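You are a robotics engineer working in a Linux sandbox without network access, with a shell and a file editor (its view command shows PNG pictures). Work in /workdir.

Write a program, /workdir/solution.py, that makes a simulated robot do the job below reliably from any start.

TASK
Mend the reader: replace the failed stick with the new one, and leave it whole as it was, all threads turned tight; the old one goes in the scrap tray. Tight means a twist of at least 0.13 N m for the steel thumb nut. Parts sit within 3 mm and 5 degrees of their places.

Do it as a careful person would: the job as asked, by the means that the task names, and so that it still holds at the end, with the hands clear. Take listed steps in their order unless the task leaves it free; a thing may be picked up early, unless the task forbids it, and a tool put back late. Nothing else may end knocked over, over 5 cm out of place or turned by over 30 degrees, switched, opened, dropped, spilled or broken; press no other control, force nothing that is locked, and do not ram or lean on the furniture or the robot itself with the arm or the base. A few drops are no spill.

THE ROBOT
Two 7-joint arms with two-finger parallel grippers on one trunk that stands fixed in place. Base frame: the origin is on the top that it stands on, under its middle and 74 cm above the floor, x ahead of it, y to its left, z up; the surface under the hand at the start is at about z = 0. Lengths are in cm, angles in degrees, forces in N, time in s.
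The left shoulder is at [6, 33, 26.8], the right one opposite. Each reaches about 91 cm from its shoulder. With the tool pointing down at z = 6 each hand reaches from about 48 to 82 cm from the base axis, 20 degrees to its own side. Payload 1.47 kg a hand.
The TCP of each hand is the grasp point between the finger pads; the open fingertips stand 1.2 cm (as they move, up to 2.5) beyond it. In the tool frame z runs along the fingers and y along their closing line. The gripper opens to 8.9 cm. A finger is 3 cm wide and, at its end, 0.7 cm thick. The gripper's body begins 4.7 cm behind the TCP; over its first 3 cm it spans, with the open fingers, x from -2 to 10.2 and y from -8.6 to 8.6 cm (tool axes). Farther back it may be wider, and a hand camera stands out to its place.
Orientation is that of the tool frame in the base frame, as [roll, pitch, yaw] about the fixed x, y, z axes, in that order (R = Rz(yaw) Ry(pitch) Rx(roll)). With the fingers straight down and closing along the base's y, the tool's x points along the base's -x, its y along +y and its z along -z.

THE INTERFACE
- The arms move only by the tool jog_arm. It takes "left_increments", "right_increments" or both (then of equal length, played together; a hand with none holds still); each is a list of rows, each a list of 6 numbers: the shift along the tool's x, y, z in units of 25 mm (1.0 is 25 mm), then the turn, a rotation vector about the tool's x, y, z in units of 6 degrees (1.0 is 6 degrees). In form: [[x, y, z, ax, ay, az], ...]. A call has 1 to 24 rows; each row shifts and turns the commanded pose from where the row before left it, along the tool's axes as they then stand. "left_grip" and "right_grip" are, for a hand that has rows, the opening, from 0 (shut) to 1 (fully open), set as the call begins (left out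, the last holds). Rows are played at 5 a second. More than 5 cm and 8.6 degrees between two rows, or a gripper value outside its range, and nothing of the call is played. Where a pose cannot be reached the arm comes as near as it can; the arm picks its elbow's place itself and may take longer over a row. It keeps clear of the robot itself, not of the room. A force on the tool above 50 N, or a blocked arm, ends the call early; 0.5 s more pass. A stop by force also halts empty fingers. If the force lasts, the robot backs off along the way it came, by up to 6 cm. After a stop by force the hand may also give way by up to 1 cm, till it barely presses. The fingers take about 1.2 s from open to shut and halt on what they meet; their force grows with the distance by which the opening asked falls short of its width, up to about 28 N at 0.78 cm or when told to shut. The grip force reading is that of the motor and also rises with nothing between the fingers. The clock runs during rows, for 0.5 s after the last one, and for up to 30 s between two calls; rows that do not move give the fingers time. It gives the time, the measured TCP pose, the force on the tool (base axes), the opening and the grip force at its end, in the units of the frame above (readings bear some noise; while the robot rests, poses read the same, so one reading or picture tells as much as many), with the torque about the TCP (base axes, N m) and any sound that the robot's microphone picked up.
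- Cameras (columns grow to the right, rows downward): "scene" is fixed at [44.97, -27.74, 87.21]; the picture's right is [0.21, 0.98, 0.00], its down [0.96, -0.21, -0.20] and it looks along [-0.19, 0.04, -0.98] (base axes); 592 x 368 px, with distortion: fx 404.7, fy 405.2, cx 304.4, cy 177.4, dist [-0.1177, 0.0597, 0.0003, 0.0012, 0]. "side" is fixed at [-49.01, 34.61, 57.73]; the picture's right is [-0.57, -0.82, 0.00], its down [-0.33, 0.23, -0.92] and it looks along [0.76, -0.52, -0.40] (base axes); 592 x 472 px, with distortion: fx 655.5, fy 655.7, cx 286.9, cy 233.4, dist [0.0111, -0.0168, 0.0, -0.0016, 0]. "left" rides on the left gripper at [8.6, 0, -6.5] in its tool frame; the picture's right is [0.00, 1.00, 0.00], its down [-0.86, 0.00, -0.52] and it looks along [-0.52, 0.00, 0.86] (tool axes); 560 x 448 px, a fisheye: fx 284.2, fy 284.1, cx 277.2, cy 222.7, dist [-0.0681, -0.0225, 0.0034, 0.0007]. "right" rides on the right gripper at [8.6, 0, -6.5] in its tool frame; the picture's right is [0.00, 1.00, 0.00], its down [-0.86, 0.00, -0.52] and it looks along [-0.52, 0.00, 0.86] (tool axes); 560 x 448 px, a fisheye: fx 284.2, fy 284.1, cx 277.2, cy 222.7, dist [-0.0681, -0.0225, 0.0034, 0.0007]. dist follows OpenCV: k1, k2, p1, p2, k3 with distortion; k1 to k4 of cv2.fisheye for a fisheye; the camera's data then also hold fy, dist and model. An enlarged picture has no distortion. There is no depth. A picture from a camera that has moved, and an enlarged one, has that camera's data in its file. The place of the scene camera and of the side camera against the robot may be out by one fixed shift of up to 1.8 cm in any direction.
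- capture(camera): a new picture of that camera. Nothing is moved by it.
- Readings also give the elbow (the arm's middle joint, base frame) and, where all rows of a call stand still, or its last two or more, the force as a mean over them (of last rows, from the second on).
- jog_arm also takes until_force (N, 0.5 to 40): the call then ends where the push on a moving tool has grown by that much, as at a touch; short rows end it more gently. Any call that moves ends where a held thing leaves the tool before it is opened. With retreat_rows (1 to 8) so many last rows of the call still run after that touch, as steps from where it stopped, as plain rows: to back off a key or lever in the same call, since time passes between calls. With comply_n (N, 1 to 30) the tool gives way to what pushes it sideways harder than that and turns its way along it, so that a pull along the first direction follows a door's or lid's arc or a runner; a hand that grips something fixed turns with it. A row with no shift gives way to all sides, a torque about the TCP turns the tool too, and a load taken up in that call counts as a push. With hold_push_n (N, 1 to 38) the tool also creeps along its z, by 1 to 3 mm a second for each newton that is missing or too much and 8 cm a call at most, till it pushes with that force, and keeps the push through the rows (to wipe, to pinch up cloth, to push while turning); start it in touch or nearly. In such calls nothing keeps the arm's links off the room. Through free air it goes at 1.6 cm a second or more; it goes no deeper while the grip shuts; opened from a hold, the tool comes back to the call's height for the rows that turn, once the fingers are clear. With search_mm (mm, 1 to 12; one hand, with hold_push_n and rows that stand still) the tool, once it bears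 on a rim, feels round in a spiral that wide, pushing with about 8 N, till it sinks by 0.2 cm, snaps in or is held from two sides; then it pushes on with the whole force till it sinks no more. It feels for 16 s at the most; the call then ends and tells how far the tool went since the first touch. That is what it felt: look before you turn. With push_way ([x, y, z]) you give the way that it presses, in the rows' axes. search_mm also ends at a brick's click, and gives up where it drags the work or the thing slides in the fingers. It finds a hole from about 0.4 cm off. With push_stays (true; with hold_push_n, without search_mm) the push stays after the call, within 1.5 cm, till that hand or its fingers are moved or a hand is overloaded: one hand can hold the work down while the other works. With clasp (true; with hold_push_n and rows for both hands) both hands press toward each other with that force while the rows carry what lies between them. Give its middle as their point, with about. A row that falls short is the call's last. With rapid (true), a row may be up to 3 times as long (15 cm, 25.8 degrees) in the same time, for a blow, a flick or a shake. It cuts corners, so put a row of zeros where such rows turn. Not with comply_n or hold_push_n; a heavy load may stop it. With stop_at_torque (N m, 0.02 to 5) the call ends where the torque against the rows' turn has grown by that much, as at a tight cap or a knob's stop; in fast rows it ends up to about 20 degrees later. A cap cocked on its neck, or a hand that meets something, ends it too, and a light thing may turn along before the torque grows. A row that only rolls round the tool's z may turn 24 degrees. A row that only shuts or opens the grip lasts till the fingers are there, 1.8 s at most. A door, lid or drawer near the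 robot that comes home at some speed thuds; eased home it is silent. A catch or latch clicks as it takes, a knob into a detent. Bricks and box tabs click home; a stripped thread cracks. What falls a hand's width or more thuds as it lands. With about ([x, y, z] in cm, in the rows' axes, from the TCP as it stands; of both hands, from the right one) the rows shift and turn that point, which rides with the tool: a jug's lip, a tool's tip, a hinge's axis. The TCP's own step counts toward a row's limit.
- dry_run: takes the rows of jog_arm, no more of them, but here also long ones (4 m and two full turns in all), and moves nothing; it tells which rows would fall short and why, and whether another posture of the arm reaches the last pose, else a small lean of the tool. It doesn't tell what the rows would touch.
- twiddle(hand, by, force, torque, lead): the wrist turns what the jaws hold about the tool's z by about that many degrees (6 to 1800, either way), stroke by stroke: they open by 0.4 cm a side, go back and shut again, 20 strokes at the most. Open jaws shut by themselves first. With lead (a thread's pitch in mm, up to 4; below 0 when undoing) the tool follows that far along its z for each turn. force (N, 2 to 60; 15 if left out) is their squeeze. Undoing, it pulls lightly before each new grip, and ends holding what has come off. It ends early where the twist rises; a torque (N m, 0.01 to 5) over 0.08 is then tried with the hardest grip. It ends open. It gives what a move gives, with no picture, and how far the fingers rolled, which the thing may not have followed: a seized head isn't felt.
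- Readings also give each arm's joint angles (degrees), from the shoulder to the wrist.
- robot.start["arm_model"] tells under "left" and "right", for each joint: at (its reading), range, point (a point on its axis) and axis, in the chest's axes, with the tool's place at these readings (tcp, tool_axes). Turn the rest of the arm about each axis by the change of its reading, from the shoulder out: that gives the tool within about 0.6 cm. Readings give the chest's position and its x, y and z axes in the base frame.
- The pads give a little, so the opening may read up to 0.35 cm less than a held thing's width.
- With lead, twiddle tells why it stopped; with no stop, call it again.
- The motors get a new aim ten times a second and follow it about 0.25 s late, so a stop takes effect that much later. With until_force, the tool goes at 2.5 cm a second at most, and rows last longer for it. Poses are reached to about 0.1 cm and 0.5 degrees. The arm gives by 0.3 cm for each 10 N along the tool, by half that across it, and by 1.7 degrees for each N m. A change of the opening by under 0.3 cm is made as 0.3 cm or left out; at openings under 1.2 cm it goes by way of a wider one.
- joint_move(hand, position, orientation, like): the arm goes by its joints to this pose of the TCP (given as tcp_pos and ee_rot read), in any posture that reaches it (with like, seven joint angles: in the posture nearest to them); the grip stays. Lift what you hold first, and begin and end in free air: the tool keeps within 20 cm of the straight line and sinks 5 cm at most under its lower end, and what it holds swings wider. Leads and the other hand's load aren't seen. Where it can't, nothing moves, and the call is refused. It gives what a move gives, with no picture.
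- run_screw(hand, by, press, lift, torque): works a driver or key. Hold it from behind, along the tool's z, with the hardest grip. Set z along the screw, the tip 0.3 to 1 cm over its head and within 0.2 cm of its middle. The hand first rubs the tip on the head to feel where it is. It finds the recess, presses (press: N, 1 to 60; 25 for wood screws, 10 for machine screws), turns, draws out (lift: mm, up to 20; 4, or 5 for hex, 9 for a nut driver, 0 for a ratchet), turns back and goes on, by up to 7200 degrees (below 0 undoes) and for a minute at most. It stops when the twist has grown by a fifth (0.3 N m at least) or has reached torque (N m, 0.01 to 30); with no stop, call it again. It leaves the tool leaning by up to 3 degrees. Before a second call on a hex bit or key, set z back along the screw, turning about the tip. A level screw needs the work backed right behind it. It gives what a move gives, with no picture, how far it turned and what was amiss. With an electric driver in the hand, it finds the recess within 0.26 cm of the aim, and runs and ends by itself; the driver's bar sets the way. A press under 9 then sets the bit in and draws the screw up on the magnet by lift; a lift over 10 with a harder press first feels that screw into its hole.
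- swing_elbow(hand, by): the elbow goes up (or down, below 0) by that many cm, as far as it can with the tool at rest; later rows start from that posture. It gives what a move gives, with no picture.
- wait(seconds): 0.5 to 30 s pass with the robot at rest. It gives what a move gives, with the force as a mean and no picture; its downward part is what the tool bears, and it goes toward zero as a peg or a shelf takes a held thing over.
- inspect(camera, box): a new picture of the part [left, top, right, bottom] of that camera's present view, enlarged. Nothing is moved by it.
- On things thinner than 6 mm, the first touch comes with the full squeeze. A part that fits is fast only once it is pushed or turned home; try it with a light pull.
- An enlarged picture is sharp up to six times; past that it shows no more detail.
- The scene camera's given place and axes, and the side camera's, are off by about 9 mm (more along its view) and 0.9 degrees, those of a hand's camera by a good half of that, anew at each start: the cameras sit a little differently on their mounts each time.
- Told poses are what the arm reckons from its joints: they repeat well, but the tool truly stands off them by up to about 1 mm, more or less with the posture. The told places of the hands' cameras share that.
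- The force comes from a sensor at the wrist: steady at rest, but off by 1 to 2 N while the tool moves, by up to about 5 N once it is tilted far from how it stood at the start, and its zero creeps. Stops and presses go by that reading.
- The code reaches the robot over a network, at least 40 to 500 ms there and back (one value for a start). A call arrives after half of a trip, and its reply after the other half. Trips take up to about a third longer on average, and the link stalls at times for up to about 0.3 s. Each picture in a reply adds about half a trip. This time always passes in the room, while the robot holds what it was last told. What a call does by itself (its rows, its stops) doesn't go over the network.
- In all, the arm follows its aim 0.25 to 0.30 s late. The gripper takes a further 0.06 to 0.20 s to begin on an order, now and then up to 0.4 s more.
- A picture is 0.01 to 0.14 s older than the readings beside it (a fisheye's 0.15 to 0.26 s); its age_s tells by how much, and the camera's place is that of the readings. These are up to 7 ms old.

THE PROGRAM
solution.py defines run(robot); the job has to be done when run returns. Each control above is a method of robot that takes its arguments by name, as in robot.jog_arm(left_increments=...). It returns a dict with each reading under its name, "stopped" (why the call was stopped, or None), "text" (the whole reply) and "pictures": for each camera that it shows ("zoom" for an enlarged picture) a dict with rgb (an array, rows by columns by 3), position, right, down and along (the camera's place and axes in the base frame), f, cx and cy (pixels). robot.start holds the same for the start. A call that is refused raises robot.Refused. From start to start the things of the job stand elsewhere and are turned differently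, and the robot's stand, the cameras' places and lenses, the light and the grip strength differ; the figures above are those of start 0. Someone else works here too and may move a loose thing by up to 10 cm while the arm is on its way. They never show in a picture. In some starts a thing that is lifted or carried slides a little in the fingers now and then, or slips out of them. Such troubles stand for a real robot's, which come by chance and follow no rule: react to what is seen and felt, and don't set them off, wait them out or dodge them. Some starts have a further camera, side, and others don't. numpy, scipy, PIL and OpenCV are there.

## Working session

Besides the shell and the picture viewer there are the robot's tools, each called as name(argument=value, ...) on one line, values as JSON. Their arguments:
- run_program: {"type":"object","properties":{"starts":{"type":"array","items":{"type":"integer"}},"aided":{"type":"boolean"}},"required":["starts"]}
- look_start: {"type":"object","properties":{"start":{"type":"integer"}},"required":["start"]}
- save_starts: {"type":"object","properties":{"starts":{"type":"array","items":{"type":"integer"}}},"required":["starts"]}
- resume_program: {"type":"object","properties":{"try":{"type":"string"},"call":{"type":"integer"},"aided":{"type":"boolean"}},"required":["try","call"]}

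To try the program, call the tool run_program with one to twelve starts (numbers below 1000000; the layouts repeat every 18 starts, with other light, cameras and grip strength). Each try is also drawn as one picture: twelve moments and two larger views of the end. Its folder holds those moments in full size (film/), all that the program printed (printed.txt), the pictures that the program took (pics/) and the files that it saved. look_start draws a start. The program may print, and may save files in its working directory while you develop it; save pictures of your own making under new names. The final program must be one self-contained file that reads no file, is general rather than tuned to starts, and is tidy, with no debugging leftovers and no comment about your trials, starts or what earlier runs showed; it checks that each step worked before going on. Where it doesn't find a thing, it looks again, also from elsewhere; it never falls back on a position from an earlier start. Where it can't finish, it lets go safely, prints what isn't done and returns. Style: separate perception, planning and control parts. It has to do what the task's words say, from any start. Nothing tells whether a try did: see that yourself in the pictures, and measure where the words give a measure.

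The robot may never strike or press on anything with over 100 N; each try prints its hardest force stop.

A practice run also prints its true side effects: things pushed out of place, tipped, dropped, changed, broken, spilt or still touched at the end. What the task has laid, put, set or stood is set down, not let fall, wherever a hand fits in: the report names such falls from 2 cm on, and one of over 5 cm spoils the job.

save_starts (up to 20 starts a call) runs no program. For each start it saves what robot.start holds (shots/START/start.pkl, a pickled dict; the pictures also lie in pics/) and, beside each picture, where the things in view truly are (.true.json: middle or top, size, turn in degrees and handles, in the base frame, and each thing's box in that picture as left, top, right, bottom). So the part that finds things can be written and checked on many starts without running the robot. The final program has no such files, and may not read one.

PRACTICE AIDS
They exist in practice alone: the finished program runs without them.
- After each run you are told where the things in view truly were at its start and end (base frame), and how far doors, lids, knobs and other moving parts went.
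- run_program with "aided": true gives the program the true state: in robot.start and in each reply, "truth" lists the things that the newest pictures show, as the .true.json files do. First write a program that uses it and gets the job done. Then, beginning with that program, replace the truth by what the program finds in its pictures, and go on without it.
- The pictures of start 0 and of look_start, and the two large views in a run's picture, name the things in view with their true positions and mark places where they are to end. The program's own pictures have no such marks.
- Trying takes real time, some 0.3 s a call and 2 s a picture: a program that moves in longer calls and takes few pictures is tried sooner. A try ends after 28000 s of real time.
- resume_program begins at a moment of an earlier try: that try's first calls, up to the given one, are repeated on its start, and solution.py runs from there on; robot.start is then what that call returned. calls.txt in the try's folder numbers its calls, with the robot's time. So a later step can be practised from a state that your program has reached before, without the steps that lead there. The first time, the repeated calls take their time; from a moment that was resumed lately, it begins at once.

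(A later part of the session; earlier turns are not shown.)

```bash
cd /workdir && cat src/25_search.py src/27_world.py src/30_arms.py
```

```text
def ramp(values, low, high):
    return np.clip((values - low) / (high - low), 0, 1)


def likeness(colours, name):
    """How well an array of RGB values, rows by columns by 3, has the named colour."""
    hue, saturation, value = cv2.split(cv2.cvtColor(colours.astype(np.float32) / 255, cv2.COLOR_RGB2HSV))
    if name == "dark":
        return ramp(value, 0.5, 0.35) * ramp(saturation * value, 0.2, 0.12)
    if name == "grey":
        return ramp(saturation, 0.35, 0.2) * ramp(value, 0.1, 0.2)
    middle, spread, least = {"blue": (220, 18, 0.42), "red": (358, 14, 0.3),
                             "green": (140, 28, 0.22), "yellow": (48, 12, 0.3)}[name]
    return ramp(np.abs(wrap(hue - middle)), spread + 8, spread) * ramp(saturation, least - 0.08, least + 0.08)


def colour_match(view, shape, pose, others=()):
    """How well the shape's spots that are in view have their colours, from 0 to 1."""
    solids = [solid.moved(pose) for solid in shape.solids] + list(others)
    scores = []
    for colour, spots in shape.spots.items():
        points = carry(pose, spots + [0, 0, 0.02])
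        points = points[view.sees(points, solids)]
        if len(points):
            scores.append(likeness(view.colours(view.project(points)[None]), colour)[0])
    return np.concatenate(scores).mean() if scores else 0.4


class Grid:
    """A lattice of places on a level plane; rows run along y and columns along x."""

    def __init__(self, low, high, step):
        self.low, self.step = np.array(low[:2], float), step
        self.xs, self.ys = (np.arange(low[k], high[k], step) for k in (0, 1))
        self.shape = len(self.ys), len(self.xs)

    def points(self, z=0.0):
        x, y = np.meshgrid(self.xs, self.ys)
        return np.dstack([x, y, np.full(x.shape, z)])

    def cells(self, points):
        return (points[..., :2] - self.low) / self.step

    def read(self, values, points):
        cells = np.rint(self.cells(points)).astype(int)
        return values[np.clip(cells[..., 1], 0, self.shape[0] - 1), np.clip(cells[..., 0], 0, self.shape[1] - 1)]

    def fill(self, values, points, value):
        """Sets the cells under the points' convex hull."""
        hull = cv2.convexHull(np.rint(16 * self.cells(points)).astype(np.int32))
        cv2.fillConvexPoly(values, hull, float(value), shift=4)

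    def disc(self, radius):
        size = 2 * int(round(radius / self.step)) + 1
        return cv2.getStructuringElement(cv2.MORPH_ELLIPSE, (size, size))

    def grown(self, values, radius):
        return cv2.dilate(values.astype(np.float32), self.disc(radius))

    def closed(self, mask, radius):
        return cv2.morphologyEx(mask.astype(np.uint8), cv2.MORPH_CLOSE, self.disc(radius),
                                borderType=cv2.BORDER_REPLICATE) > 0

    def picture(self, view, z):
        """The view's colours on the plane at this height, and where the view shows that plane."""
        points = self.points(z)
        seen = view.sees(points.reshape(-1, 3)).reshape(self.shape)
        return view.colours(view.project(points)), seen


def search(view, shape, z, middle, reach, count=3):
    """The likeliest poses of a shape that lies level at height z, anywhere within reach."""
    step = 0.1 if shape.radius < 2 else 0.2 if shape.radius < 6 else 0.3
    margin = int(shape.radius / step) + 3
    half = reach + margin * step
    grid = Grid(np.array(middle[:2]) - half, np.array(middle[:2]) + half, step)
    colours, seen = grid.picture(view, z + shape.face)
    dx, dy = (cv2.Sobel(colours, cv2.CV_32F, *order, scale=1 / 8) for order in ((1, 0), (0, 1)))
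    energy = (dx * dx + dy * dy).mean(2) + 1e-6
    gain = seen / energy * np.sqrt(energy) / (np.sqrt(energy) + 4)
    doubled = [cv2.GaussianBlur((gain * part.mean(2)).astype(np.float32), (0, 0), 0.8)
               for part in (dx * dx - dy * dy, 2 * dx * dy)]
    tints = {name: (likeness(colours, name) * seen).astype(np.float32) for name in shape.spots}

    def on_face(points):
        return np.abs(points[:, 2] - shape.face) < 0.7

    edges = np.flatnonzero(on_face(shape.points))
    edges = edges[np.linspace(0, len(edges) - 1, min(len(edges), 70)).astype(int)]
    spots = [(name, spot) for name, points in shape.spots.items() for spot in points[on_face(points)]]
    rows, columns = grid.shape[0] - 2 * margin, grid.shape[1] - 2 * margin

    def window(values, point):
        column, row = np.rint(point[:2] / step).astype(int) + margin
        return values[row:row + rows, column:column + columns]

    best, best_yaw = np.full((rows, columns), -9.0), np.zeros((rows, columns))
    for yaw in np.arange(0, max(shape.repeat, 1), 4 if shape.radius > 6 else 8):
        rotation = turn(z=yaw)
        score = np.zeros((rows, columns), np.float32)
        for point, tangent in zip(carry(rotation, shape.points[edges]), carry(rotation, shape.tangents[edges])):
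            angle = 2 * np.arctan2(tangent[0], -tangent[1])
            score += window(doubled[0], point) * np.float32(np.cos(angle) / len(edges))
            score += window(doubled[1], point) * np.float32(np.sin(angle) / len(edges))
        for name, spot in spots:
            score += window(tints[name], carry(rotation, spot)) * np.float32(0.6 / len(spots))
        best_yaw[score > best] = yaw
        best = np.maximum(best, score)
    poses = []
    for _ in range(count):
        row, column = np.unravel_index(best.argmax(), best.shape)
        poses.append(flat(grid.xs[column + margin], grid.ys[row + margin], z, best_yaw[row, column]))
        cv2.circle(best, (int(column), int(row)), int(2 / step), -9.0, -1)
    return poses


def identify(view, shape, guess, others=(), slack=(0, 0, 0, 0, 0, 0)):
    """Fits a shape at a rough pose, either way round, and rates it from 0 to 1."""
    spans = (0.8, 0.8, 0, 0, 0, 5 if shape.repeat else 0)
    starts = [guess]
    if shape.repeat == 360:
        middle = (shape.points[:, 0].min() + shape.points[:, 0].max()) / 2
        starts += [guess @ turn(z=180), guess @ shift(2 * middle) @ turn(z=180)][:2 if abs(middle) > 0.2 else 1]
    rated = []
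    for start in starts:
        fit = fit_shape([view], shape, start, spans, slack, others)
        colour = colour_match(view, shape, fit.pose, others)
        rated.append((fit.found * ramp(colour, 0.1, 0.7) * min(1, fit.seen / 0.2), fit))
    return max(rated, key=lambda pair: pair[0])


def around(pose, x, y, top):
    """The corners of a box that stands about a pose."""
    return carry(pose, list(itertools.product((-x, x), (-y, y), (0, top))))


def frame_of(shape, pose, margin):
    """Points that frame a shape with a margin."""
    corners = shape.corners()
    return around(pose, *np.abs(corners[:, :2]).max(0) + margin, corners[:, 2].max())


class World:
    """Where everything is.  Each thing stands on the table or rides on another thing or a hand."""

    def __init__(self):
        self.places = {}

    def put(self, name, pose, parent=None):
        """Notes a thing's pose, given in its parent's frame if it has one."""
        self.places[name] = parent, pose

    def pose(self, name):
        parent, pose = self.places[name]
        return pose if parent is None else self.pose(parent) @ pose

    def parent(self, name):
        return self.places[name][0]

    def offset(self, name):
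        return self.places[name][1]

    def riders(self, name):
        return [rider for rider, (parent, _) in self.places.items() if parent == name]

    def root(self, name):
        parent = self.parent(name)
        return name if parent is None else self.root(parent)

    def things(self, without=()):
        return [name for name in self.places if name in SHAPES and name not in without]

    def shape(self, name):
        """A thing's shape together with all that rides on it."""
        whole = copy.deepcopy(SHAPES[name])
        for rider in self.riders(name):
            whole.add(SHAPES[rider], self.offset(rider))
        return whole

    def solids(self, without=()):
        return [solid.moved(self.pose(name)) for name in self.things(without) for solid in SHAPES[name].solids]


class Floor:
    """A map of the table from above: where it is bare and how high the other things may stand."""

    SLOPE, LOW_THINGS, TALL_THINGS = 2.6, 11.5, 27.0

    def __init__(self):
        self.grid = Grid((-12, -85), (80, 60), 0.4)
        self.known = np.zeros(self.grid.shape, bool)
        self.clutter = np.zeros(self.grid.shape, bool)
        self.heights = np.zeros(self.grid.shape, np.float32)

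    def update(self, view, world):
        """Takes in what an overhead view shows of the table between the known things."""
        grid = self.grid
        colours, seen = grid.picture(view, 0.0)
        hidden = np.zeros(grid.shape, np.uint8)
        for name in world.things():
            corners = carry(world.pose(name), SHAPES[name].corners())
            cast = view.eye + (corners - view.eye) * view.eye[2] / (view.eye[2] - corners[:, 2:])
            grid.fill(hidden, np.vstack([corners, cast]), 1)
        seen &= grid.grown(hidden, 1.6) == 0
        near = seen & (np.linalg.norm(grid.points() - place_of(world.pose("reader")), axis=2) < 22)
        if near.sum() < 500:
            return
        marked, bright = self.marks(colours, near)
        filled = grid.closed(marked & seen, 8) & bright & seen      # blank paper between printed marks
        closed = grid.closed(marked & seen | filled, 2.8)
        self.clutter[seen] = closed[seen]
        self.known |= seen
        paper = cv2.GaussianBlur(filled.astype(np.float32), (0, 0), 3.5 / grid.step) > 0.5
        limit = np.where(grid.grown(paper, 4) > 0, self.TALL_THINGS, self.LOW_THINGS)
        heights = np.minimum(self.clutter * (1.5 + self.SLOPE * self.depth(self.clutter)), limit)
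        self.heights[seen] = heights[seen]

    def marks(self, colours, near):
        """Which cells look like neither table nor mat, and which are bright."""
        logs = np.log(colours + 12)
        warmth, greenness = logs[..., 0] - logs[..., 2], logs[..., 1] - logs[..., [0, 2]].mean(2)
        warmth = warmth - np.percentile(warmth[near], 55)
        greenness = greenness - np.median(greenness[near])
        light = logs.mean(2) - np.percentile(logs.mean(2)[near], 35)
        strokes = cv2.morphologyEx(light.astype(np.float32), cv2.MORPH_BLACKHAT, self.grid.disc(1.2))
        marked = (warmth > 0.2) | (warmth < -0.62) | (np.abs(greenness) > 0.12) | (light < -0.8) | (strokes > 0.17)
        return marked, (light > 0.1) & (np.abs(warmth) < 0.2)

    def block(self, points):
        """Notes that something stands under these points."""
        layer = np.zeros(self.grid.shape, np.float32)
        self.grid.fill(layer, points, 1)
        self.clutter |= layer > 0

    def depth(self, mask):
        """How far each cell lies inside the mask."""
        return self.grid.step * cv2.distanceTransform(mask.astype(np.uint8), cv2.DIST_L2, 5)

    def terrain(self, world, without=()):
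        """The height of all that stands on the table."""
        heights = self.heights.copy()
        for name in world.things(without):
            if world.root(name) not in HANDS:
                corners, layer = carry(world.pose(name), SHAPES[name].corners()), np.zeros_like(heights)
                self.grid.fill(layer, corners, corners[:, 2].max())
                heights = np.maximum(heights, layer)
        return heights


# ======================================================================================
# Planning
# ======================================================================================

# The robot as spheres.  Arm: (joint, {joint: cm along its axis}, radius).  Others: (x, y, z, radius).
COLUMN = [(0, {0: -24}, 6.3), (0, {0: -16}, 5.3), (0, {0: -8}, 5.6)]
UPPER_ARM = [(0, {}, 5.3), (0, {1: 7.5}, 5.3), (0, {1: 7.5, 2: 10}, 5.3), (0, {2: 12}, 5.3), (0, {2: 20}, 5.0)]
FOREARM = [(2, {}, 5.0), (3, {}, 5.0), (3, {3: -6.5}, 5.0), (4, {4: -34, 3: -5}, 5.0), (4, {4: -29}, 5.0),
           (4, {4: -22}, 4.7), (4, {4: -15}, 4.7), (4, {4: -8, 5: -5}, 4.0)]
WRIST = [(4, {5: -6.5}, 4.5), (4, {}, 4.7), (6, {6: -9}, 4.5), (6, {6: -3}, 4.3)]
HAND = np.array([(0, 0, -11, 5.3), (0, 0, -5.5, 5.5), (0, 0, 0, 2.5), (9.3, 0, -8.6, 2.8), (-4.5, 0, -10.6, 2.8)])
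MAST = np.array([(0, 0, 4, 5.5), (4.5, 0, 9.3, 3.5), (-7, 0, 9.3, 4.5)]
                + [(-0.22 * (z - 10), 0, z, 2.8) for z in range(12, 66, 5)] + [(-12, 0, 74, 12)])
HAND_BODY = np.unique(np.vstack([box_edges(box, 2.5) for box in hand_boxes(4.0)[4:-1]]), axis=0)


def gaps(first, second):
    """The least gap between two sets of spheres (..., n, 4) and (..., m, 4)."""
    first, second = first[..., :, None, :], second[..., None, :, :]
    between_middles = np.linalg.norm(first[..., :3] - second[..., :3], axis=-1)
    return (between_middles - first[..., 3] - second[..., 3]).min((-1, -2))


def tightness(room, enough, none):
    """A cost that is 0 with enough room, 1 with none, and grows on from there."""
    return np.maximum((enough - room) / (enough - none), 0) ** 2


class Chain:
    """An arm's kinematics, for many postures (n, 7) at once."""

    def __init__(self, model, chest):
        self.at, (self.low, self.high) = np.array(model["at"]), np.array(model["range"]).T
        self.points = np.array(model["point"]) + chest
        self.axes = unit(np.array(model["axis"]))
        self.side = np.sign(self.axes[0, 2])    # one arm is the other's mirror image
        self.tool = shift(*(np.array(model["tcp"]) + chest))
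        self.tool[:3, :3] = Rotation.from_matrix(np.transpose(model["tool_axes"])).as_matrix()
        self.shoulder = self.points[0]

    def forward(self, joints):
        """The tool poses, and a point and an axis for each joint."""
        pose = np.tile(np.eye(4), (len(joints), 1, 1))
        points, axes = [], []
        for point, axis, angles in zip(self.points, self.axes, np.radians(joints - self.at).T):
            points.append(pose[:, :3, :3] @ point + pose[:, :3, 3])
            axes.append(pose[:, :3, :3] @ axis)
            cross = np.cross(np.eye(3), axis)
            link = np.tile(np.eye(4), (len(joints), 1, 1))
            link[:, :3, :3] += np.multiply.outer(np.sin(angles), cross)
            link[:, :3, :3] += np.multiply.outer(1 - np.cos(angles), cross @ cross)
            link[:, :3, 3] = point - link[:, :3, :3] @ point
            pose = pose @ link
        return pose @ self.tool, np.stack(points, 1), np.stack(axes, 1)

    @staticmethod
    def jacobian(tools, points, axes):
        return np.concatenate([np.cross(axes, tools[:, None, :3, 3] - points) / 25, axes], 2).transpose(0, 2, 1)

    def solve(self, joints, goals, steps, free=False):
        """Moves the postures toward the goals; also gives how far they miss, in cm.

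        free: the joints may pass their limits on the way, as when a posture is sought afresh.
        """
        for step in range(steps + 1):
            tools, points, axes = self.forward(joints)
            turns = Rotation.from_matrix(goals[:, :3, :3] @ tools[:, :3, :3].transpose(0, 2, 1)).as_rotvec()
            errors = np.c_[(goals[:, :3, 3] - tools[:, :3, 3]) / 25, turns]
            if step == steps:
                return joints, 25 * np.linalg.norm(errors, axis=1)
            rates = self.jacobian(tools, points, axes)
            if not free:
                rates = rates * ramp(np.minimum(joints - self.low, self.high - joints), -3, 12)[:, None] ** 0.5
            square = rates @ rates.transpose(0, 2, 1) + 1e-3 * np.eye(6)
            change = np.degrees(rates.transpose(0, 2, 1) @ np.linalg.solve(square, errors[..., None]))[..., 0]
            joints = joints + change * np.minimum(1, 35 / (np.abs(change).max(1, keepdims=True) + 1e-9))
            joints = wrap(joints - 2) + 2 if free else np.clip(joints, self.low, self.high)

    def seeds(self, goals, count, random):
        """Postures, elbow up, from which to seek each goal: (goals, count, 7)."""
        bearing = np.degrees(np.arctan2(*(goals[:, 1::-1, 3] - self.shoulder[1::-1]).T))
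        seeds = random.uniform([-50, -30, -70, 60, -175, -40, -175], [50, 60, 70, 165, 175, 110, 175],
                               (len(goals), count, 7))
        seeds[:, ::2, 4] /= 4
        seeds[..., 0] += self.side * bearing[:, None]
        return seeds

    def spheres(self, tools, points, axes):
        arm = [np.c_[points[:, joint] + sum(self.side * length * axes[:, k] for k, length in along.items()),
                     np.full(len(tools), radius)] for joint, along, radius in COLUMN + UPPER_ARM + FOREARM + WRIST]
        hand = [np.c_[tools[:, :3, :3] @ sphere[:3] + tools[:, :3, 3], np.full(len(tools), sphere[3])]
                for sphere in HAND]
        return np.stack(arm + hand, 1)

    def body(self, joints):
        return self.spheres(*self.forward(np.array([joints], float)))[0]
```

```bash
cd /workdir && cat src/33_planner.py src/36_grasps.py src/40_arm.py
```

```text
def sweeps(shoulder, starts, goals, count):
    """Paths from starts to goals that arc about the shoulder: (2, n, count, 4, 4).

    The first set spins the tool the shorter way against the arm, the second the other way.
    """
    def polar(poses):
        x, y = (poses[:, :2, 3] - shoulder[:2]).T
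        return np.c_[np.hypot(x, y), np.degrees(np.arctan2(y, x)), poses[:, 2, 3]]

    def heading(poses):
        return np.degrees(np.arctan2(poses[:, 1, 0], poses[:, 0, 0]))

    def about_z(angles):
        return Rotation.from_rotvec(np.outer(np.radians(angles), [0, 0, 1]))

    first, change = polar(starts), polar(goals) - polar(starts)
    short = wrap(heading(goals) - heading(starts) - change[:, 1])
    begin, end = Rotation.from_matrix(starts[:, :3, :3]), Rotation.from_matrix(goals[:, :3, :3])
    lean = ((about_z(change[:, 1] + short) * begin).inv() * end).as_rotvec()
    paths = np.tile(np.eye(4), (2, len(starts), count, 1, 1))
    for k, share in enumerate(np.linspace(0, 1, count)):
        radius, bearing, z = (first + share * change).T
        paths[:, :, k, :3, 3] = np.c_[shoulder[0] + radius * np.cos(np.radians(bearing)),
                                      shoulder[1] + radius * np.sin(np.radians(bearing)), z]
        for way, spin in enumerate((short, short - np.where(short > 0, 360, -360))):
            rotation = about_z(share * (change[:, 1] + spin)) * begin * Rotation.from_rotvec(share * lean)
            paths[way, :, k, :3, :3] = rotation.as_matrix()
    return paths


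def lifted(poses, height):
    """The poses, raised to this height where they are lower."""
    poses = np.array(poses)
    poses[..., 2, 3] = np.maximum(poses[..., 2, 3], height)
    return poses


def hand_gap(first, first_opening, second, second_opening):
    """The least distance between two hands, near enough."""
    def one_way(pose, opening, other, other_opening):
        points = carry(inverse(other) @ pose, hand_points(opening))
        return min(Solid.box(*box).distance(points).min() for box in hand_boxes(other_opening))

    return min(one_way(first, first_opening, second, second_opening),
               one_way(second, second_opening, first, first_opening))


class Planner:
    """Chooses hands, postures and paths.  A cost under 2 is easy, one over 10 is not to be tried."""

    JUMP, IMPOSSIBLE = 3.0, 25.0    # the costs of a move by joints, and beyond which nothing is tried
    SAFE_HEIGHT = 34.0              # over everything on the table
    STRAY_HEIGHT = 2.4              # of a loose thing that may have been moved unseen

    def __init__(self, arms, world, floor):
        self.arms, self.world, self.floor = arms, world, floor
        self.random = np.random.default_rng(0)
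        self.ground = self.wide_ground = None
        self.refresh()
        self.resting = {hand: arms[hand].chain.body(self.postures(hand, [self.rest_pose(hand)], MAST)[0][0])
                        for hand in HANDS}

    def refresh(self):
        terrain = self.floor.terrain(self.world)
        self.ground, self.wide_ground = self.floor.grid.grown(terrain, 0.8), self.floor.grid.grown(terrain, 4)

    def rest_pose(self, hand):
        """Behind the shoulder, where neither the arm nor its shoulder is in the way."""
        chain = self.arms[hand].chain
        return (shift(*chain.shoulder[:2], self.SAFE_HEIGHT) @ turn(z=-150 * chain.side) @ shift(33)
                @ pointing_down(0))

    def obstacles(self, hand, other_at_rest=True):
        other = self.arms[other_hand(hand)]
        return np.vstack([MAST, self.resting[other.name] if other_at_rest else other.chain.body(other.joints)])

    def cost(self, hand, joints, obstacles, swing=0.0):
        """How awkward each posture is; swing is the roll that the wrist must have to spare."""
        chain, grid = self.arms[hand].chain, self.floor.grid
        tools, points, axes = chain.forward(joints)
        room = np.minimum(joints - chain.low, chain.high - joints)
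        room[:, 6] -= swing
        rates = chain.jacobian(tools, points, axes)
        agility = np.sqrt(np.abs(np.linalg.eigvalsh(rates @ rates.transpose(0, 2, 1))[:, 0]))
        spheres = chain.spheres(tools, points, axes)
        trunk, moving = np.split(spheres, [len(COLUMN + UPPER_ARM)], 1)
        limb = moving[:, :-len(HAND)]
        body = np.einsum("nij,pj->npi", tools[:, :3, :3], HAND_BODY) + tools[:, None, :3, 3]
        over_ground = np.minimum((limb[..., 2] - limb[..., 3] - grid.read(self.wide_ground, limb)).min(1),
                                 (body[..., 2] - grid.read(self.ground, body)).min(1))
        return (2 * tightness(room, 20, 3).sum(1) + 10 * tightness(room, 4, 0).sum(1)
                + 2 * tightness(agility, 0.25, 0.08)
                + 4 * tightness(gaps(spheres[:, len(COLUMN):], obstacles), 4, 0)
                + 4 * tightness(gaps(moving[:, len(FOREARM):], trunk), 4, 0)
                + 3 * tightness(over_ground, 2, -1)
                + 0.4 * (joints[:, 2] / 90) ** 2 + 1.5 * ramp(np.abs(joints[:, 4]), 60, 120))

    def postures(self, hand, goals, obstacles, swing=0.0, count=20):
        """The best posture for each goal, and its cost."""
        chain, goals = self.arms[hand].chain, np.array(goals)
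        seeds = chain.seeds(goals, count, self.random).reshape(-1, 7)
        joints, misses = chain.solve(seeds, np.repeat(goals, count, 0), 14, free=True)
        costs = (self.cost(hand, joints, obstacles, swing) + 100 * ramp(misses, 0.2, 1)).reshape(-1, count)
        best = costs.argmin(1)
        return joints.reshape(-1, count, 7)[np.arange(len(goals)), best], costs.min(1)

    def follow(self, hand, joints, paths, obstacles, swing=0.0):
        """The cost of following each path (n, count, 4, 4) from each posture without a jump."""
        chain, worst = self.arms[hand].chain, np.zeros(len(joints))
        begin = self.cost(hand, joints, obstacles)
        for k in range(paths.shape[1]):
            joints, misses = chain.solve(joints, paths[:, k], 3)
            on_the_way = 0.6 * (self.cost(hand, joints, obstacles) - begin) + 100 * ramp(misses, 0.5, 1.5)
            worst = np.maximum(worst, on_the_way)
        return np.maximum(worst, self.cost(hand, joints, obstacles, swing))

    def onward(self, hand, joints, starts, goals, swing=0.0):
        """The cost of going on from each start, in that posture, to its goal, over the low things."""
        paths = sweeps(self.arms[hand].chain.shoulder, lifted(starts, 10), lifted(goals, 10), 10)
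        paths = np.concatenate([paths, np.broadcast_to(goals[:, None], (2, len(goals), 1, 4, 4))], 2)
        costs = self.follow(hand, np.tile(joints, (2, 1)), np.concatenate(paths), self.obstacles(hand), swing)
        return costs.reshape(2, -1).min(0)

    def choose_visit(self, tools, hands=HANDS, swing=0.0, goals=None, goal_swing=0.0, extra=0.0):
        """The hand and the index of the best of these tool poses.

        goals: for each tool pose, the tool poses one of which has to be reached next, with their costs.
        """
        self.refresh()
        tools, choices = np.array(tools), []
        for hand in hands:
            arm = self.arms[hand]
            joints, costs = self.postures(hand, tools, self.obstacles(hand), swing)
            costs = costs + extra + 0.6 * ramp(np.abs(joints - arm.joints).max(1), 30, 180)
            costs += 0.8 * (arm.at_rest and not self.arms[other_hand(hand)].at_rest)
            for index in np.argsort(costs)[:6]:
                later = 0.0
                if goals is not None and costs[index] < self.IMPOSSIBLE:
                    later = self.goal_costs(hand, joints[index], tools[index], *goals(index), goal_swing).min()
                choices.append((costs[index] + later, hand, index))
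        cost, hand, index = min(choices)
        if cost > self.IMPOSSIBLE:
            raise Failure("no hand reaches there")
        return hand, index

    def goal_costs(self, hand, joints, start, goals, extra, swing):
        count = len(goals)
        costs = self.onward(hand, np.tile(joints, (count, 1)), np.tile(start, (count, 1, 1)), goals, swing)
        if costs.min() > 2 * self.JUMP:
            costs = np.minimum(costs, self.postures(hand, goals, self.obstacles(hand), swing)[1] + 2 * self.JUMP)
        return costs + extra

    def choose_goal(self, hand, goals, extra=0.0, swing=0.0):
        """The index of the tool pose that this hand goes on to best."""
        self.refresh()
        arm = self.arms[hand]
        costs = self.goal_costs(hand, arm.joints, arm.pose, np.array(goals), extra, swing)
        if costs.min() > self.IMPOSSIBLE:
            raise Failure(f"the {hand} hand doesn't reach there")
        return costs.argmin()

    def choose_pair(self, holds, works):
        """The holding hand and the indices of the best pair among two lists of (pose, opening, cost)."""
        self.refresh()
        postures = {}
        for hand in HANDS:
            chain, column = self.arms[hand].chain, self.resting[other_hand(hand)][:len(COLUMN) + 1]
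            for role, options in (("hold", holds), ("work", works)):
                joints, costs = self.postures(hand, [option[0] for option in options], np.vstack([MAST, column]))
                postures[hand, role] = chain.spheres(*chain.forward(joints)), costs + [o[2] for o in options]
        ranked = []
        for hand in HANDS:
            (first, first_costs), (second, second_costs) = postures[hand, "hold"], postures[other_hand(hand), "work"]
            limb = -len(HAND)
            room = np.minimum(gaps(first[:, None, :limb], second[None]), gaps(first[:, None], second[None, :, :limb]))
            costs = first_costs[:, None] + second_costs[None] + 4 * tightness(room, 4, 0)
            ranked += [(cost, hand, *pair) for pair, cost in np.ndenumerate(costs)]
        best = (self.IMPOSSIBLE,)
        for cost, hand, hold, work in sorted(ranked):
            if cost >= best[0]:
                break
            gap = hand_gap(*holds[hold][:2], *works[work][:2])
            best = min(best, (cost + 6 * tightness(gap, 1.8, 0.7), hand, hold, work))
        if len(best) == 1:
            raise Failure("the hands can't work there together")
        return best[1:]

    def calibration_poses(self, hand, reader):
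        """Five tool poses over the reader, spread in roll and place, that the hand reaches with ease."""
        self.refresh()
        outward = place_of(reader)[:2] - self.arms[hand].chain.shoulder[:2]
        reach = np.linalg.norm(outward)
        middle = place_of(reader)[:2] + outward / reach * np.clip(np.clip(reach, 34, 60) - reach, -8, 8)
        pattern = [shift(y=aside) @ pointing_down(roll) for roll, aside in ((-60, 0), (-10, 6), (0, 0), (10, -6), (60, 0))]
        bearing = np.degrees(np.arctan2(outward[1], outward[0]))
        sets = np.array([[flat(*middle, 14, bearing + azimuth) @ pose for pose in pattern] for azimuth in (0, -45, 45)])
        costs = self.postures(hand, np.concatenate(sets), self.obstacles(hand))[1].reshape(len(sets), -1)
        return sets[(costs.max(1) + [0, 0.5, 0.5]).argmin()]

    def clear_height(self, hand, path):
        """The tool height at which the hand and its load pass over all things along the path."""
        points = [hand_points(self.arms[hand].opening)]
        for name in self.world.riders(hand):
            points += [carry(self.world.offset(name), points) for points in (SHAPES[name].points, SHAPES[name].corners())]
        points = np.einsum("nij,pj->npi", path[:, :3, :3], np.vstack(points))
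        ground = np.maximum(self.floor.grid.read(self.ground, points + path[:, None, :3, 3]), self.STRAY_HEIGHT)
        return (ground - points[..., 2]).max() + 1.0

    def route(self, hand, goal, then, swing=0.0):
        """How to get to the goal so that the pose `then` can follow.

        Gives the poses of a path, or None where a jump is better, and the posture for a jump.
        """
        self.refresh()
        arm, shoulder = self.arms[hand], self.arms[hand].chain.shoulder
        obstacles = self.obstacles(hand, other_at_rest=False)
        arcs = []
        for way, direct in enumerate(sweeps(shoulder, arm.pose[None], goal[None], 50)[:, 0]):
            least = self.clear_height(hand, direct)
            arcs += [sweeps(shoulder, lifted([arm.pose], height), lifted([goal], height), 37)[way, 0]
                     for height in (least, least + 10, self.SAFE_HEIGHT + 8)]
        paths = np.array([[*arc[::2], (arc[-1] + goal) / 2, goal, then] for arc in arcs])
        costs = self.follow(hand, np.tile(arm.joints, (len(paths), 1)), paths, obstacles, swing)
        costs += np.tile([0, 0.7, 1.4], 2) + np.repeat([0, 0.5], 3)
        (posture,), (cost,) = self.postures(hand, [then], obstacles, swing, count=60)
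        if costs.min() > cost + self.JUMP * (2 if self.world.riders(hand) else 1):
            return None, posture
        arc = arcs[costs.argmin()]
        rows = np.sum([np.divide(apart(*pair), (3.2, 7)) for pair in zip(arc, arc[1:])], 0).max()
        arc = arc[::next((skip for skip in (36, 18, 12, 9, 6, 4, 3, 2) if 36 / skip >= rows), 1)]
        return [arc[0], *arc, arc[-1], goal], posture


Grasp = collections.namedtuple("Grasp", "height width opening back tilts")
NUT_GRASP = Grasp(height=0.33, width=2.1, opening=3.2, back=0.0, tilts=(0,))
STICK_GRASP = Grasp(height=0.18, width=2.2, opening=3.2, back=0.0, tilts=(0, -14, 14))
GRASPS = {"hood": Grasp(height=1.1, width=4.8, opening=6.2, back=0.0, tilts=(0, -18, 18)),
          "heat sink": Grasp(height=0.25, width=4.4, opening=6.0, back=0.0, tilts=(0, -14, 14)),
          "plug": Grasp(height=0.22, width=1.47, opening=2.6, back=0.35, tilts=(0, -15, 15)),
          "first nut": NUT_GRASP, "second nut": NUT_GRASP, "old stick": STICK_GRASP, "new stick": STICK_GRASP}
POST_GRASP = Grasp(height=PLATE_TOP + 0.25, width=1.06, opening=2.6, back=0.0, tilts=(20, 30, 40))
FINGER_HALF_WIDTH = 1.5


def grasp_pose(grasp, azimuth, tilt):
    """The tool in a part's frame: jaws across the azimuth, the fingers' lowest corner at the grasp's height."""
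    height = grasp.height + FINGER_HALF_WIDTH * np.sin(np.radians(abs(tilt)))
    return shift(-grasp.back, 0, height) @ pointing_down(azimuth, tilt) @ shift(z=-finger_reach(grasp.width))


def grasps_of(name, azimuths=(0, 180)):
    """The ways to hold a part, each with a cost."""
    grasp = GRASPS[name]
    return [(grasp_pose(grasp, azimuth, tilt), 1.5 * (tilt != 0) + abs(wrap(2 * azimuth)) / 100)
            for azimuth in azimuths for tilt in grasp.tilts]


def post_holds():
    """Ways to hold the reader by the flats of a post: (tool in the reader's frame, opening, cost)."""
    holds = []
    for x, azimuth, tilt, sign in itertools.product((-STUD_X, STUD_X), range(0, 360, 60), POST_GRASP.tilts, (-1, 1)):
        lean = turn(z=azimuth) @ shift(sign)
        if lean[0, 3] * x > 0:
            pose = shift(x) @ shift(*-0.8 * place_of(lean)) @ grasp_pose(POST_GRASP, azimuth, sign * tilt)
            holds.append((pose, POST_GRASP.opening, abs(tilt - 28) / 25 + 0.5 * (azimuth % 180 != 0)))
    return holds


def stick_presses():
    """Ways to hold the reader down with shut fingers on its stick, leaning away from the plug."""
    presses = []
    tip = np.array([(x, y, finger_reach(0)) for x in (-FINGER_HALF_WIDTH, FINGER_HALF_WIDTH) for y in (-0.7, 0.7)])
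    for x, azimuth, tilt in itertools.product((1.8, 2.9), range(0, 360, 30), (18, 27, 36)):
        pose = turn(y=tilt) @ pointing_down(azimuth)
        corners = carry(pose, tip)
        lowest = corners[corners[:, 2] < corners[:, 2].min() + 0.01].mean(0)
        pose = shift(*([x, 0, SEATS["old stick"][2, 3] + STICK_HEIGHT] - lowest)) @ pose
        presses.append((pose, 0.0, 0.3 * (x - 1.8) + (tilt - 18) / 25 + 0.7 * (azimuth % 90 != 0)))
    return presses


class Parking:
    """Finds places on the bare table for the parts that come off."""

    def __init__(self, arms, world, floor):
        self.world, self.floor = world, floor
        self.shoulders = np.array([arm.chain.shoulder[:2] for arm in arms.values()])

    @staticmethod
    def footprint(name):
        reach = GRASPS[name].opening / 2 + 1.2
        fingers = box_edges(((-1.6, 1.6), (-reach, reach), (0, 0)), 1.5)
        corners = SHAPES[name].corners()
        body = box_edges([(low, high) for low, high in zip(corners.min(0), corners.max(0) * [1, 1, 0])], 1.5)
        return np.unique(np.vstack([fingers, body]), axis=0)

    def ranked(self, name, blocked):
        """All poses with room for the part, the best first, and their costs."""
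        grid, reader = self.floor.grid, self.world.pose("reader")
        room = self.floor.depth(blocked == 0)
        places = Grid(place_of(reader) - 38, place_of(reader) + 38, 1.5).points().reshape(-1, 3)
        places = places[grid.read(room, places) > 2]
        reach = np.linalg.norm(places[:, None, :2] - self.shoulders, axis=2)
        far = (0.05 * np.linalg.norm(places - place_of(reader), axis=1)
               + 2 * (tightness(reach, 28, 20) + tightness(reach, 60, 70)).min(1))
        poses, costs = [], []
        for yaw in range(-180, 180, 15 if SHAPES[name].repeat else 60):
            rotation = turn(z=yaw_of(reader) + yaw)
            gap = grid.read(room, places[:, None] + carry(rotation, self.footprint(name))).min(1)
            poses += [shift(*place) @ rotation for place in places[gap > 0.7]]
            costs += list((far + 2 * tightness(gap, 3, 0.7) + abs(yaw) / 300)[gap > 0.7])
        if not poses:
            raise Failure(f"there is no room to put the {name} down")
        order = np.argsort(costs)
        return np.array(poses)[order], np.array(costs)[order]

    def places(self, name, count=50):
        """A spread of good places for a part that leave room for the covers still to come off."""
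        floor = self.floor
        blocked = (~floor.known | floor.clutter | (floor.terrain(self.world) > 0)).astype(np.float32)
        for later in ("heat sink", "hood"):
            if later != name and self.world.parent(later) == "reader":
                best = self.ranked(later, blocked)[0][0]
                floor.grid.fill(blocked, carry(best, 1.08 * SHAPES[later].corners()), 1)
        poses, costs = self.ranked(name, blocked)
        chosen, left = [], np.ones(len(poses), bool)
        while left.any() and len(chosen) < count:
            chosen.append(left.argmax())
            offsets = poses - poses[chosen[-1]]
            left &= (np.linalg.norm(offsets[:, :2, 3], axis=1) > 5) | (np.linalg.norm(offsets[:, :2, 0], axis=1) > 0.7)
        return poses[chosen], costs[chosen]


# ======================================================================================
# Control
# ======================================================================================

STILL, UP = np.zeros(6), np.array([0.0, 0.0, 1.0])


class Arm:
    """One arm with its gripper and camera."""

    ROW_UNITS, FULL_OPENING = np.array([2.5, 2.5, 2.5, 6, 6, 6]), 8.9

    def __init__(self, robot, name, world):
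        self.robot, self.name, self.world = robot, name, world
        self.chain = Chain(robot.start["arm_model"][name], robot.start["chest position"])
        self.camera = Camera(robot, name)
        self.at_rest = False
        self.read(robot.start)
        self.mount = inverse(self.pose) @ self.camera.first.pose

    def read(self, reply):
        self.pose = shift(*reply[f"{self.name}_tcp_pos"])
        self.pose[:3, :3] = Rotation.from_euler("xyz", reply[f"{self.name}_ee_rot"], degrees=True).as_matrix()
        self.joints = np.array(reply[f"{self.name}_joint angles"])
        self.force, self.torque = np.array(reply[f"{self.name}_force"]), np.array(reply[f"{self.name}_wrist_torque"])
        self.opening = reply[f"{self.name}_grip_width"]
        self.heard = reply.get("heard")
        self.world.put(self.name, self.pose)

    @property
    def load(self):
        """The name of the part in the fingers, if any."""
        return next(iter(self.world.riders(self.name)), None)

    def call(self, control, **arguments):
        try:
            reply = getattr(self.robot, control)(**arguments)
        except self.robot.Refused as refusal:
            raise Failure(f"the robot refused a move ({refusal})") from refusal
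        self.read(reply)
        return reply["stopped"]

    def jog(self, steps, opening=None, **options):
        """Plays steps along the tool's axes; gives the reason if they were cut short."""
        options[f"{self.name}_increments"] = (np.array(steps) / self.ROW_UNITS).tolist()
        if opening is not None:
            options[f"{self.name}_grip"] = float(np.clip(opening / self.FULL_OPENING, 0, 1))
        stopped = self.call("jog_arm", **options)
        self.feel_load(stopped)
        return stopped

    def feel_load(self, stopped):
        """Raises Dropped if the fingers have closed where the load was."""
        name = self.load
        if name and stopped:
            self.call("wait", seconds=0.6)
        if name and abs(self.opening - GRASPS[name].width) > 0.4:
            pose = self.world.pose(name)
            self.world.put(name, flat(*place_of(pose)[:2], 0, yaw_of(pose)))
            raise Dropped(f"the {name} slipped out of the fingers")

    def grip(self, opening):
        self.jog([STILL], opening)

    def glide(self, poses, pace=3.5, opening=None, **options):
        """Goes straight through the poses at so many cm a row; a pose given twice is a short halt."""
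        steps, here = [], self.pose
        for pose in poses:
            distance, angle = apart(here, pose)
            count = int(max(distance / pace, angle / 7.5)) + 1
            way, rotation = (place_of(pose) - place_of(here)) / count, between(here, pose)[3:] / count
            for _ in range(count):
                steps.append(np.r_[way @ here[:3, :3], rotation])
                here = nudge(here, steps[-1])
        steps.append(STILL)
        for first in range(0, len(steps), 24):
            stopped = self.jog(steps[first:first + 24], opening, **options)
            if stopped:
                return stopped
        return None

    def is_at(self, pose, distance=0.6, angle=2.5):
        return bool(np.all(np.less(apart(self.pose, pose), (distance, angle))))

    def move(self, *poses, pace=3.5):
        """Goes through free air."""
        stopped = self.glide(poses, pace)
        if stopped or not self.is_at(poses[-1], 1.5, 5):
            raise Failure(f"the {self.name} arm did not get there ({stopped or 'out of reach'})")

    def settle(self, pose, tolerance=0.03):
        """Makes up for the small errors of a move."""
        for _ in range(4):
            if self.is_at(pose, tolerance, 0.25):
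                return
            self.move(pose, pace=1.5)

    def feel(self, pose, force, pace):
        """Goes toward a pose until it touches something; tells whether it did."""
        return self.glide([pose], pace, until_force=force) is not None

    def rise(self, height, pace=1.5):
        self.move(raised(self.pose, height), pace=pace)

    def jump(self, pose, posture):
        """Goes by the joints, which can change the arm's posture."""
        angles = Rotation.from_matrix(pose[:3, :3]).as_euler("xyz", degrees=True)
        self.feel_load(self.call("joint_move", hand=self.name, position=place_of(pose).tolist(),
                                 orientation=angles.tolist(), like=np.asarray(posture).tolist()))

    def step_along(self, way, length):
        return np.r_[length * way @ self.pose[:3, :3], 0, 0, 0]

    def urge(self, way, limit, travel):
        """Pushes or pulls bit by bit; true once it clicks or has come so far with little force."""
        rest, start = self.force, place_of(self.pose)
        for _ in range(30):
            stopped = self.jog([self.step_along(way, 0.07)] * 2 + [STILL])
            resistance = (rest - self.force) @ way
            if self.heard:
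                return True
            if stopped or resistance > limit or (place_of(self.pose) - start) @ way > travel:
                return not stopped and resistance < 4
        return False

    def ease(self, rest):
        """Gives way until the force on the tool is back near this reading."""
        for _ in range(10):
            push = self.force - rest
            if np.linalg.norm(push) < 2.5:
                return
            self.jog([self.step_along(push, 0.012)] * 2 + [STILL])


class Mover:
    """Brings the hands from place to place."""

    def __init__(self, robot):
        self.world, self.floor = World(), Floor()
        self.arms = {hand: Arm(robot, hand, self.world) for hand in HANDS}
        self.planner = Planner(self.arms, self.world, self.floor)

    def travel(self, arm, goal, then=None, swing=0.0):
        """Goes over all things to the goal, in a posture from which the pose `then` can follow."""
        path, posture = self.planner.route(arm.name, goal, goal if then is None else then, swing)
        arm.at_rest = False
        if path is not None and not arm.glide(path, 2.2 if arm.load else 3.5) and arm.is_at(goal):
            return
        height = self.planner.SAFE_HEIGHT
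        arm.glide([lifted(arm.pose, height)])
        arm.jump(lifted(goal, height), posture)
        arm.move(goal)

    def rest(self, arm):
        if not arm.at_rest:
            self.travel(arm, self.planner.rest_pose(arm.name))
            arm.at_rest = True

    def use(self, hand):
        """Gets the other arm out of the way."""
        self.rest(self.arms[other_hand(hand)])
        return self.arms[hand]
```

```bash
cd /workdir && cat src/43_scout.py src/46_handler.py
```

```text
class Scout(Mover):
    """Looks for things, moving the cameras where it must."""

    SURE = 0.5      # the rating from which a thing counts as seen
    READER_SLACK = (0, 0, 0.15, 0.3, 0.3, 0)

    def __init__(self, robot):
        super().__init__(robot)
        self.overhead = Camera(robot, "scene")
        self.overhead_pose = self.overhead.first.pose

    def view(self, arm, points=None):
        """A view from a hand, or from the overhead camera if there is no arm."""
        if arm is None:
            spheres = np.vstack([MAST[:-1]] + [each.chain.body(each.joints) for each in self.arms.values()])
            return self.overhead.view(self.overhead_pose, [Ball(ball[:3], ball[3] + 1.5) for ball in spheres], points)
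        other = self.arms[other_hand(arm.name)]
        screens = [solid.grown(0.15) for solid in hand_solids(arm.pose, arm.opening)[:5]]
        if not other.at_rest:
            screens += [solid.grown(0.3) for solid in hand_solids(other.pose, other.opening)]
        return arm.camera.view(arm.pose @ arm.mount, screens, points, arm.pose)

    def rate(self, arm, name, guess, focus=None):
        """Looks closely for a thing at about this pose; gives the rating and the pose seen."""
        world = self.world
        shape = world.shape(name)
        view = self.view(arm, frame_of(shape, guess, 1.2) if focus is None else around(focus, 6.5, 4.2, 1))
        slack = self.READER_SLACK if name == "reader" and arm else STILL
        rating, fit = identify(view, shape, guess, world.solids(without=[name, *world.riders(name)]), slack)
        return rating, fit.pose

    def spot(self, arm, name, middle, reach, heights=(0.0,)):
        """Searches a whole picture for a thing and notes where it is; tells whether it was found."""
        view, shape = self.view(arm), self.world.shape(name)
        for height in heights:
            for guess in search(view, shape, height, middle, reach):
                rating, pose = self.rate(arm, name, guess)
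                if rating > self.SURE:
                    if shape.repeat < 360:      # of the ways round that look alike, keep the nearest
                        change = wrap(yaw_of(self.world.pose(name)) - yaw_of(pose))
                        pose = pose @ turn(z=180 * (abs(change) > 90) if shape.repeat else change)
                    self.world.put(name, pose)
                    return True
        return False

    def find(self, arm, name):
        """Looks for a thing that is not where it was: nearby, from higher up, then all over the table."""
        last = self.world.pose(name)
        for height in (0, 20, 28):
            if arm.pose[2, 3] < height:
                arm.glide([lifted(arm.pose, height)])
            if self.spot(arm, name, place_of(last), 14, heights=(last[2, 3],)):
                return
        self.discover(name)

    def discover(self, name):
        """Searches the whole table, from above and then with the free hands."""
        for arm in self.arms.values():
            self.rest(arm)
        if self.spot(None, name, (32, -20), 48):
            return
        for arm in (arm for arm in self.arms.values() if not arm.load):
            for bearing, azimuth in ((-35, 60), (20, -100), (20, 90), (65, -110), (65, 60)):
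                station = shift(*arm.chain.shoulder[:2], 30) @ turn(z=bearing * arm.chain.side) @ shift(32)
                self.travel(self.use(arm.name), station @ pointing_down(azimuth * arm.chain.side))
                if self.spot(arm, name, place_of(station), 26):
                    return
        raise Failure(f"the {name} is nowhere to be seen")

    def locate(self, arm, name, focus=None):
        """Notes where a thing, with all that rides on it, is now; true if about where it was thought."""
        name = self.world.root(name)
        before = self.world.pose(name)
        height = 0.0 if name == "reader" else before[2, 3]
        rating, pose = self.rate(arm, name, flat(*place_of(before)[:2], height, yaw_of(before)), focus)
        if rating < self.SURE:
            self.find(arm, name)
            return False
        self.world.put(name, pose)
        distance, angle = apart(before, pose)
        return distance < 1.3 and angle < 8

    def refit(self, arm, name, spans):
        """Looks how a part sits on its parent or in the fingers; tells whether it was seen there."""
        world, shape = self.world, SHAPES[name]
        guess, parent = world.pose(name), world.parent(name)
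        view = self.view(arm, frame_of(shape, guess, 0.6))
        fit = fit_shape([view], shape, guess, spans, (0.03, 0.03, 0.03, 0.3, 0.3, 0.3 * bool(shape.repeat)),
                        world.solids(without=[name]))
        if fit.found < self.SURE:
            return False
        world.put(name, inverse(world.pose(parent)) @ fit.pose, parent)
        return True

    def map_table(self):
        self.floor.update(self.view(None), self.world)

    def align_overhead(self):
        """Corrects the overhead camera's place by the reader, which the hands have measured."""
        measured = self.world.pose("reader")
        if self.spot(None, "reader", place_of(measured), 5):
            self.overhead_pose = shift(*place_of(measured) - place_of(self.world.pose("reader"))) @ self.overhead_pose
        self.world.put("reader", measured)

    def calibrate(self, arm):
        """Finds how the hand's camera sits on the hand, from five views of the reader."""
        for _ in range(4):
            stations = self.planner.calibration_poses(arm.name, self.world.pose("reader"))
            self.travel(arm, raised(stations[0], 6), stations[0])
            if not self.spot(arm, "reader", place_of(self.world.pose("reader")), 7):
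                self.find(arm, "reader")
                continue
            shape, pose = self.world.shape("reader"), self.world.pose("reader")
            views, poses = [], []
            for station in self.planner.calibration_poses(arm.name, pose):
                self.travel(arm, station)
                view = self.view(arm, frame_of(shape, pose, 1.5))
                fit = fit_shape([view], shape, pose, (1.6, 1.6, 1.2, 0, 0, 2.5), (0, 0, 0, 1, 1, 0))
                if fit.found > self.SURE:
                    views.append(view)
                    poses.append(fit.pose)
            if len(views) >= 4:
                mount, pose, miss = fit_mount(views, shape, poses, arm.mount)
                if miss < 0.9:
                    arm.mount = mount
                    self.world.put("reader", pose)
                    return
        raise Failure(f"the {arm.name} camera could not be calibrated")


class Handler(Scout):
    """Takes parts, carries them and sets them down."""

    HOVER = 4.5     # how far over its work a hand stops to look
    TRIES = ((0, 0), (0.1, 0), (-0.1, 0), (0, 0.1), (0, -0.1))

    def __init__(self, robot):
        super().__init__(robot)
        self.parking = Parking(self.arms, self.world, self.floor)

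    def reach_for(self, name, places=None, swing=0.0, place_swing=0.0):
        """Brings an open hand over a part and measures it; gives the arm and the grasp.

        places: gives the poses, with their costs, one of which the part has to go to next.
        """
        world = self.world
        for _ in range(5):
            free_yaw = not SHAPES[name].repeat and world.root(name) != "reader"
            options = [(turn(z=yaw), *grasp) for yaw in range(0, 360, 30 if free_yaw else 360)
                       for grasp in grasps_of(name)]
            poses, costs = places() if places else (None, None)
            hand, index = self.planner.choose_visit(
                [world.pose(name) @ spin @ grasp for spin, grasp, _ in options], swing=swing,
                goals=(lambda k: (poses @ options[k][1], costs)) if places else None, goal_swing=place_swing,
                extra=np.array([cost for _, _, cost in options]))
            spin, grasp, _ = options[index]
            world.put(name, world.offset(name) @ spin, world.parent(name))
            arm, tool = self.use(hand), world.pose(name) @ grasp
            arm.grip(GRASPS[name].opening)
            self.travel(arm, raised(tool, self.HOVER), tool, swing)
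            if self.locate(arm, name, world.pose(name) if world.root(name) == "reader" else None):
                return arm, grasp
        raise Failure(f"the {name} does not stay where it is seen")

    def come_down(self, arm, tool, way=UP):
        """Brings the fingers round a part, from that side; tells whether they got there freely."""
        above = shift(*2.4 * way) @ tool
        if arm.feel(above, 6, 0.5):
            return False
        arm.settle(above, 0.05)
        arm.feel(tool, 5, 0.4)
        if not arm.is_at(tool, 0.25):
            return False
        arm.settle(tool, 0.06)
        return True

    def close_on(self, arm, grasp):
        """Shuts the fingers hard; tells whether they hold something of the grasp's width."""
        arm.grip(grasp.width - 1)
        return abs(arm.opening - grasp.width) < 0.25

    def attach(self, arm, name, tool):
        """Notes that the fingers shut on the part at this tool pose, which centred and squared it."""
        held = inverse(tool) @ self.world.pose(name)
        square = turn(y=np.degrees(np.arctan2(held[0, 2], held[2, 2]))) @ turn(z=0 if held[1, 1] > 0 else 180)
        self.world.put(name, shift(held[0, 3], 0, held[2, 3]) @ square, arm.name)

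    def release(self, arm, parent=None):
        name = arm.load
        pose = self.world.pose(name)
        if parent is None:
            self.world.put(name, flat(*place_of(pose)[:2], 0, yaw_of(pose)))
        else:
            self.world.put(name, inverse(self.world.pose(parent)) @ pose, parent)
        arm.grip(GRASPS[name].opening)

    def take(self, name, places, place_swing=0.0):
        """Picks a part up; gives the arm that has it."""
        world = self.world
        for _ in range(4):
            arm, grasp = self.reach_for(name, places, place_swing=place_swing)
            parent, offset = world.parent(name), world.offset(name)
            if self.come_down(arm, world.pose(name) @ grasp) and self.close_on(arm, GRASPS[name]):
                rest, tool = arm.force, arm.pose
                self.attach(arm, name, tool)
                arm.feel(raised(tool, 2.2), 9, 0.25)
                if rest[2] - arm.force[2] < 3.8:    # more would be the reader, caught on the part
                    return arm
                arm.feel(tool, 8, 0.3)
                world.put(name, offset, parent)
            arm.grip(GRASPS[name].opening)
            arm.rise(self.HOVER)
        raise Failure(f"the {name} could not be picked up")

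    def carry_to(self, arm, places, target=None, swing=0.0):
        """Carries the load over one of its places and checks the target and the load.

        Gives the index of that place.
        """
        world, name = self.world, arm.load
        for _ in range(5):
            poses, costs = places()
            tools = poses @ inverse(world.offset(name))
            index = self.planner.choose_goal(arm.name, tools, costs, swing)
            hover = raised(tools[index], 3.0)
            if target and SHAPES[name].radius > 6:      # a long part would hide the target
                sides = np.array([hover @ shift(y=aside) for aside in (-7, 7)])
                hover = sides[self.planner.choose_goal(arm.name, sides)]
                hover = lifted(hover, self.planner.clear_height(arm.name, hover[None]))
            self.travel(arm, hover, tools[index], swing)
            focus = poses[index] if target == "reader" and SHAPES[name].radius < 6 else None
            if target is None or self.locate(arm, target, focus):
                self.check_load(arm)
                return index
        raise Failure(f"the {target} does not stay where it is seen")

    def check_load(self, arm):
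        """Measures how the load sits in the fingers, in which it may have slid."""
        for spans in ((0.4, 0, 0.3, 0, 5, 0), (1.2, 0, 0.8, 0, 16, 0)):
            if self.refit(arm, arm.load, spans):
                return

    def height_over(self, arm, pose):
        return (inverse(pose) @ self.world.pose(arm.load))[2, 3]

    def set_down(self, arm, pose):
        """Lowers the load until it stands at this pose; tells whether it does."""
        tool = pose @ inverse(self.world.offset(arm.load))
        arm.settle(raised(tool, self.height_over(arm, pose)), 0.15)
        if not arm.feel(raised(tool, 0.5), 5, 0.4):
            arm.feel(raised(tool, -0.4), 3.5, 0.1)
        return self.height_over(arm, pose) < 0.35

    def thread_on(self, arm, pose, depth):
        """Lowers the load onto studs or into a hole that it meets so far above this pose."""
        for x, y in self.TRIES:
            tool = pose @ shift(x, y) @ inverse(self.world.offset(arm.load))
            arm.settle(raised(tool, depth + 0.35))
            arm.feel(raised(tool, depth - 0.5), 4.5, 0.09)
            if self.height_over(arm, pose) < depth - 0.25:
                return True
            arm.rise(0.5)
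        return False

    def transfer(self, name, places, put, place_swing=0.0, arm=None):
        """Takes a part, unless an arm has it already, and has it put; starts over if it is dropped."""
        for _ in range(4):
            try:
                return put(arm or self.take(name, places, place_swing))
            except Dropped as drop:
                print(f"{drop}; looking for it")
                self.after_drop(name)
                arm = None
        raise Failure(f"the {name} keeps slipping out")

    def after_drop(self, name):
        arm = next(arm for arm in self.arms.values() if not arm.at_rest)
        arm.grip(GRASPS[name].opening)
        self.find(arm, name)

    def park(self, name):
        """Moves a part from the reader to the bare table."""
        places = lambda: self.parking.places(name)

        def put(arm):
            for _ in range(3):
                poses, costs = places()
                pose = poses[self.carry_to(arm, lambda: (poses, costs))]
                if self.set_down(arm, pose):
                    self.release(arm)
                    return arm.rise(self.HOVER)
                arm.rise(self.HOVER)
                self.floor.block(carry(pose, SHAPES[name].corners()))
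            raise Failure(f"no bare place was found for the {name}")

        self.transfer(name, places, put)
```

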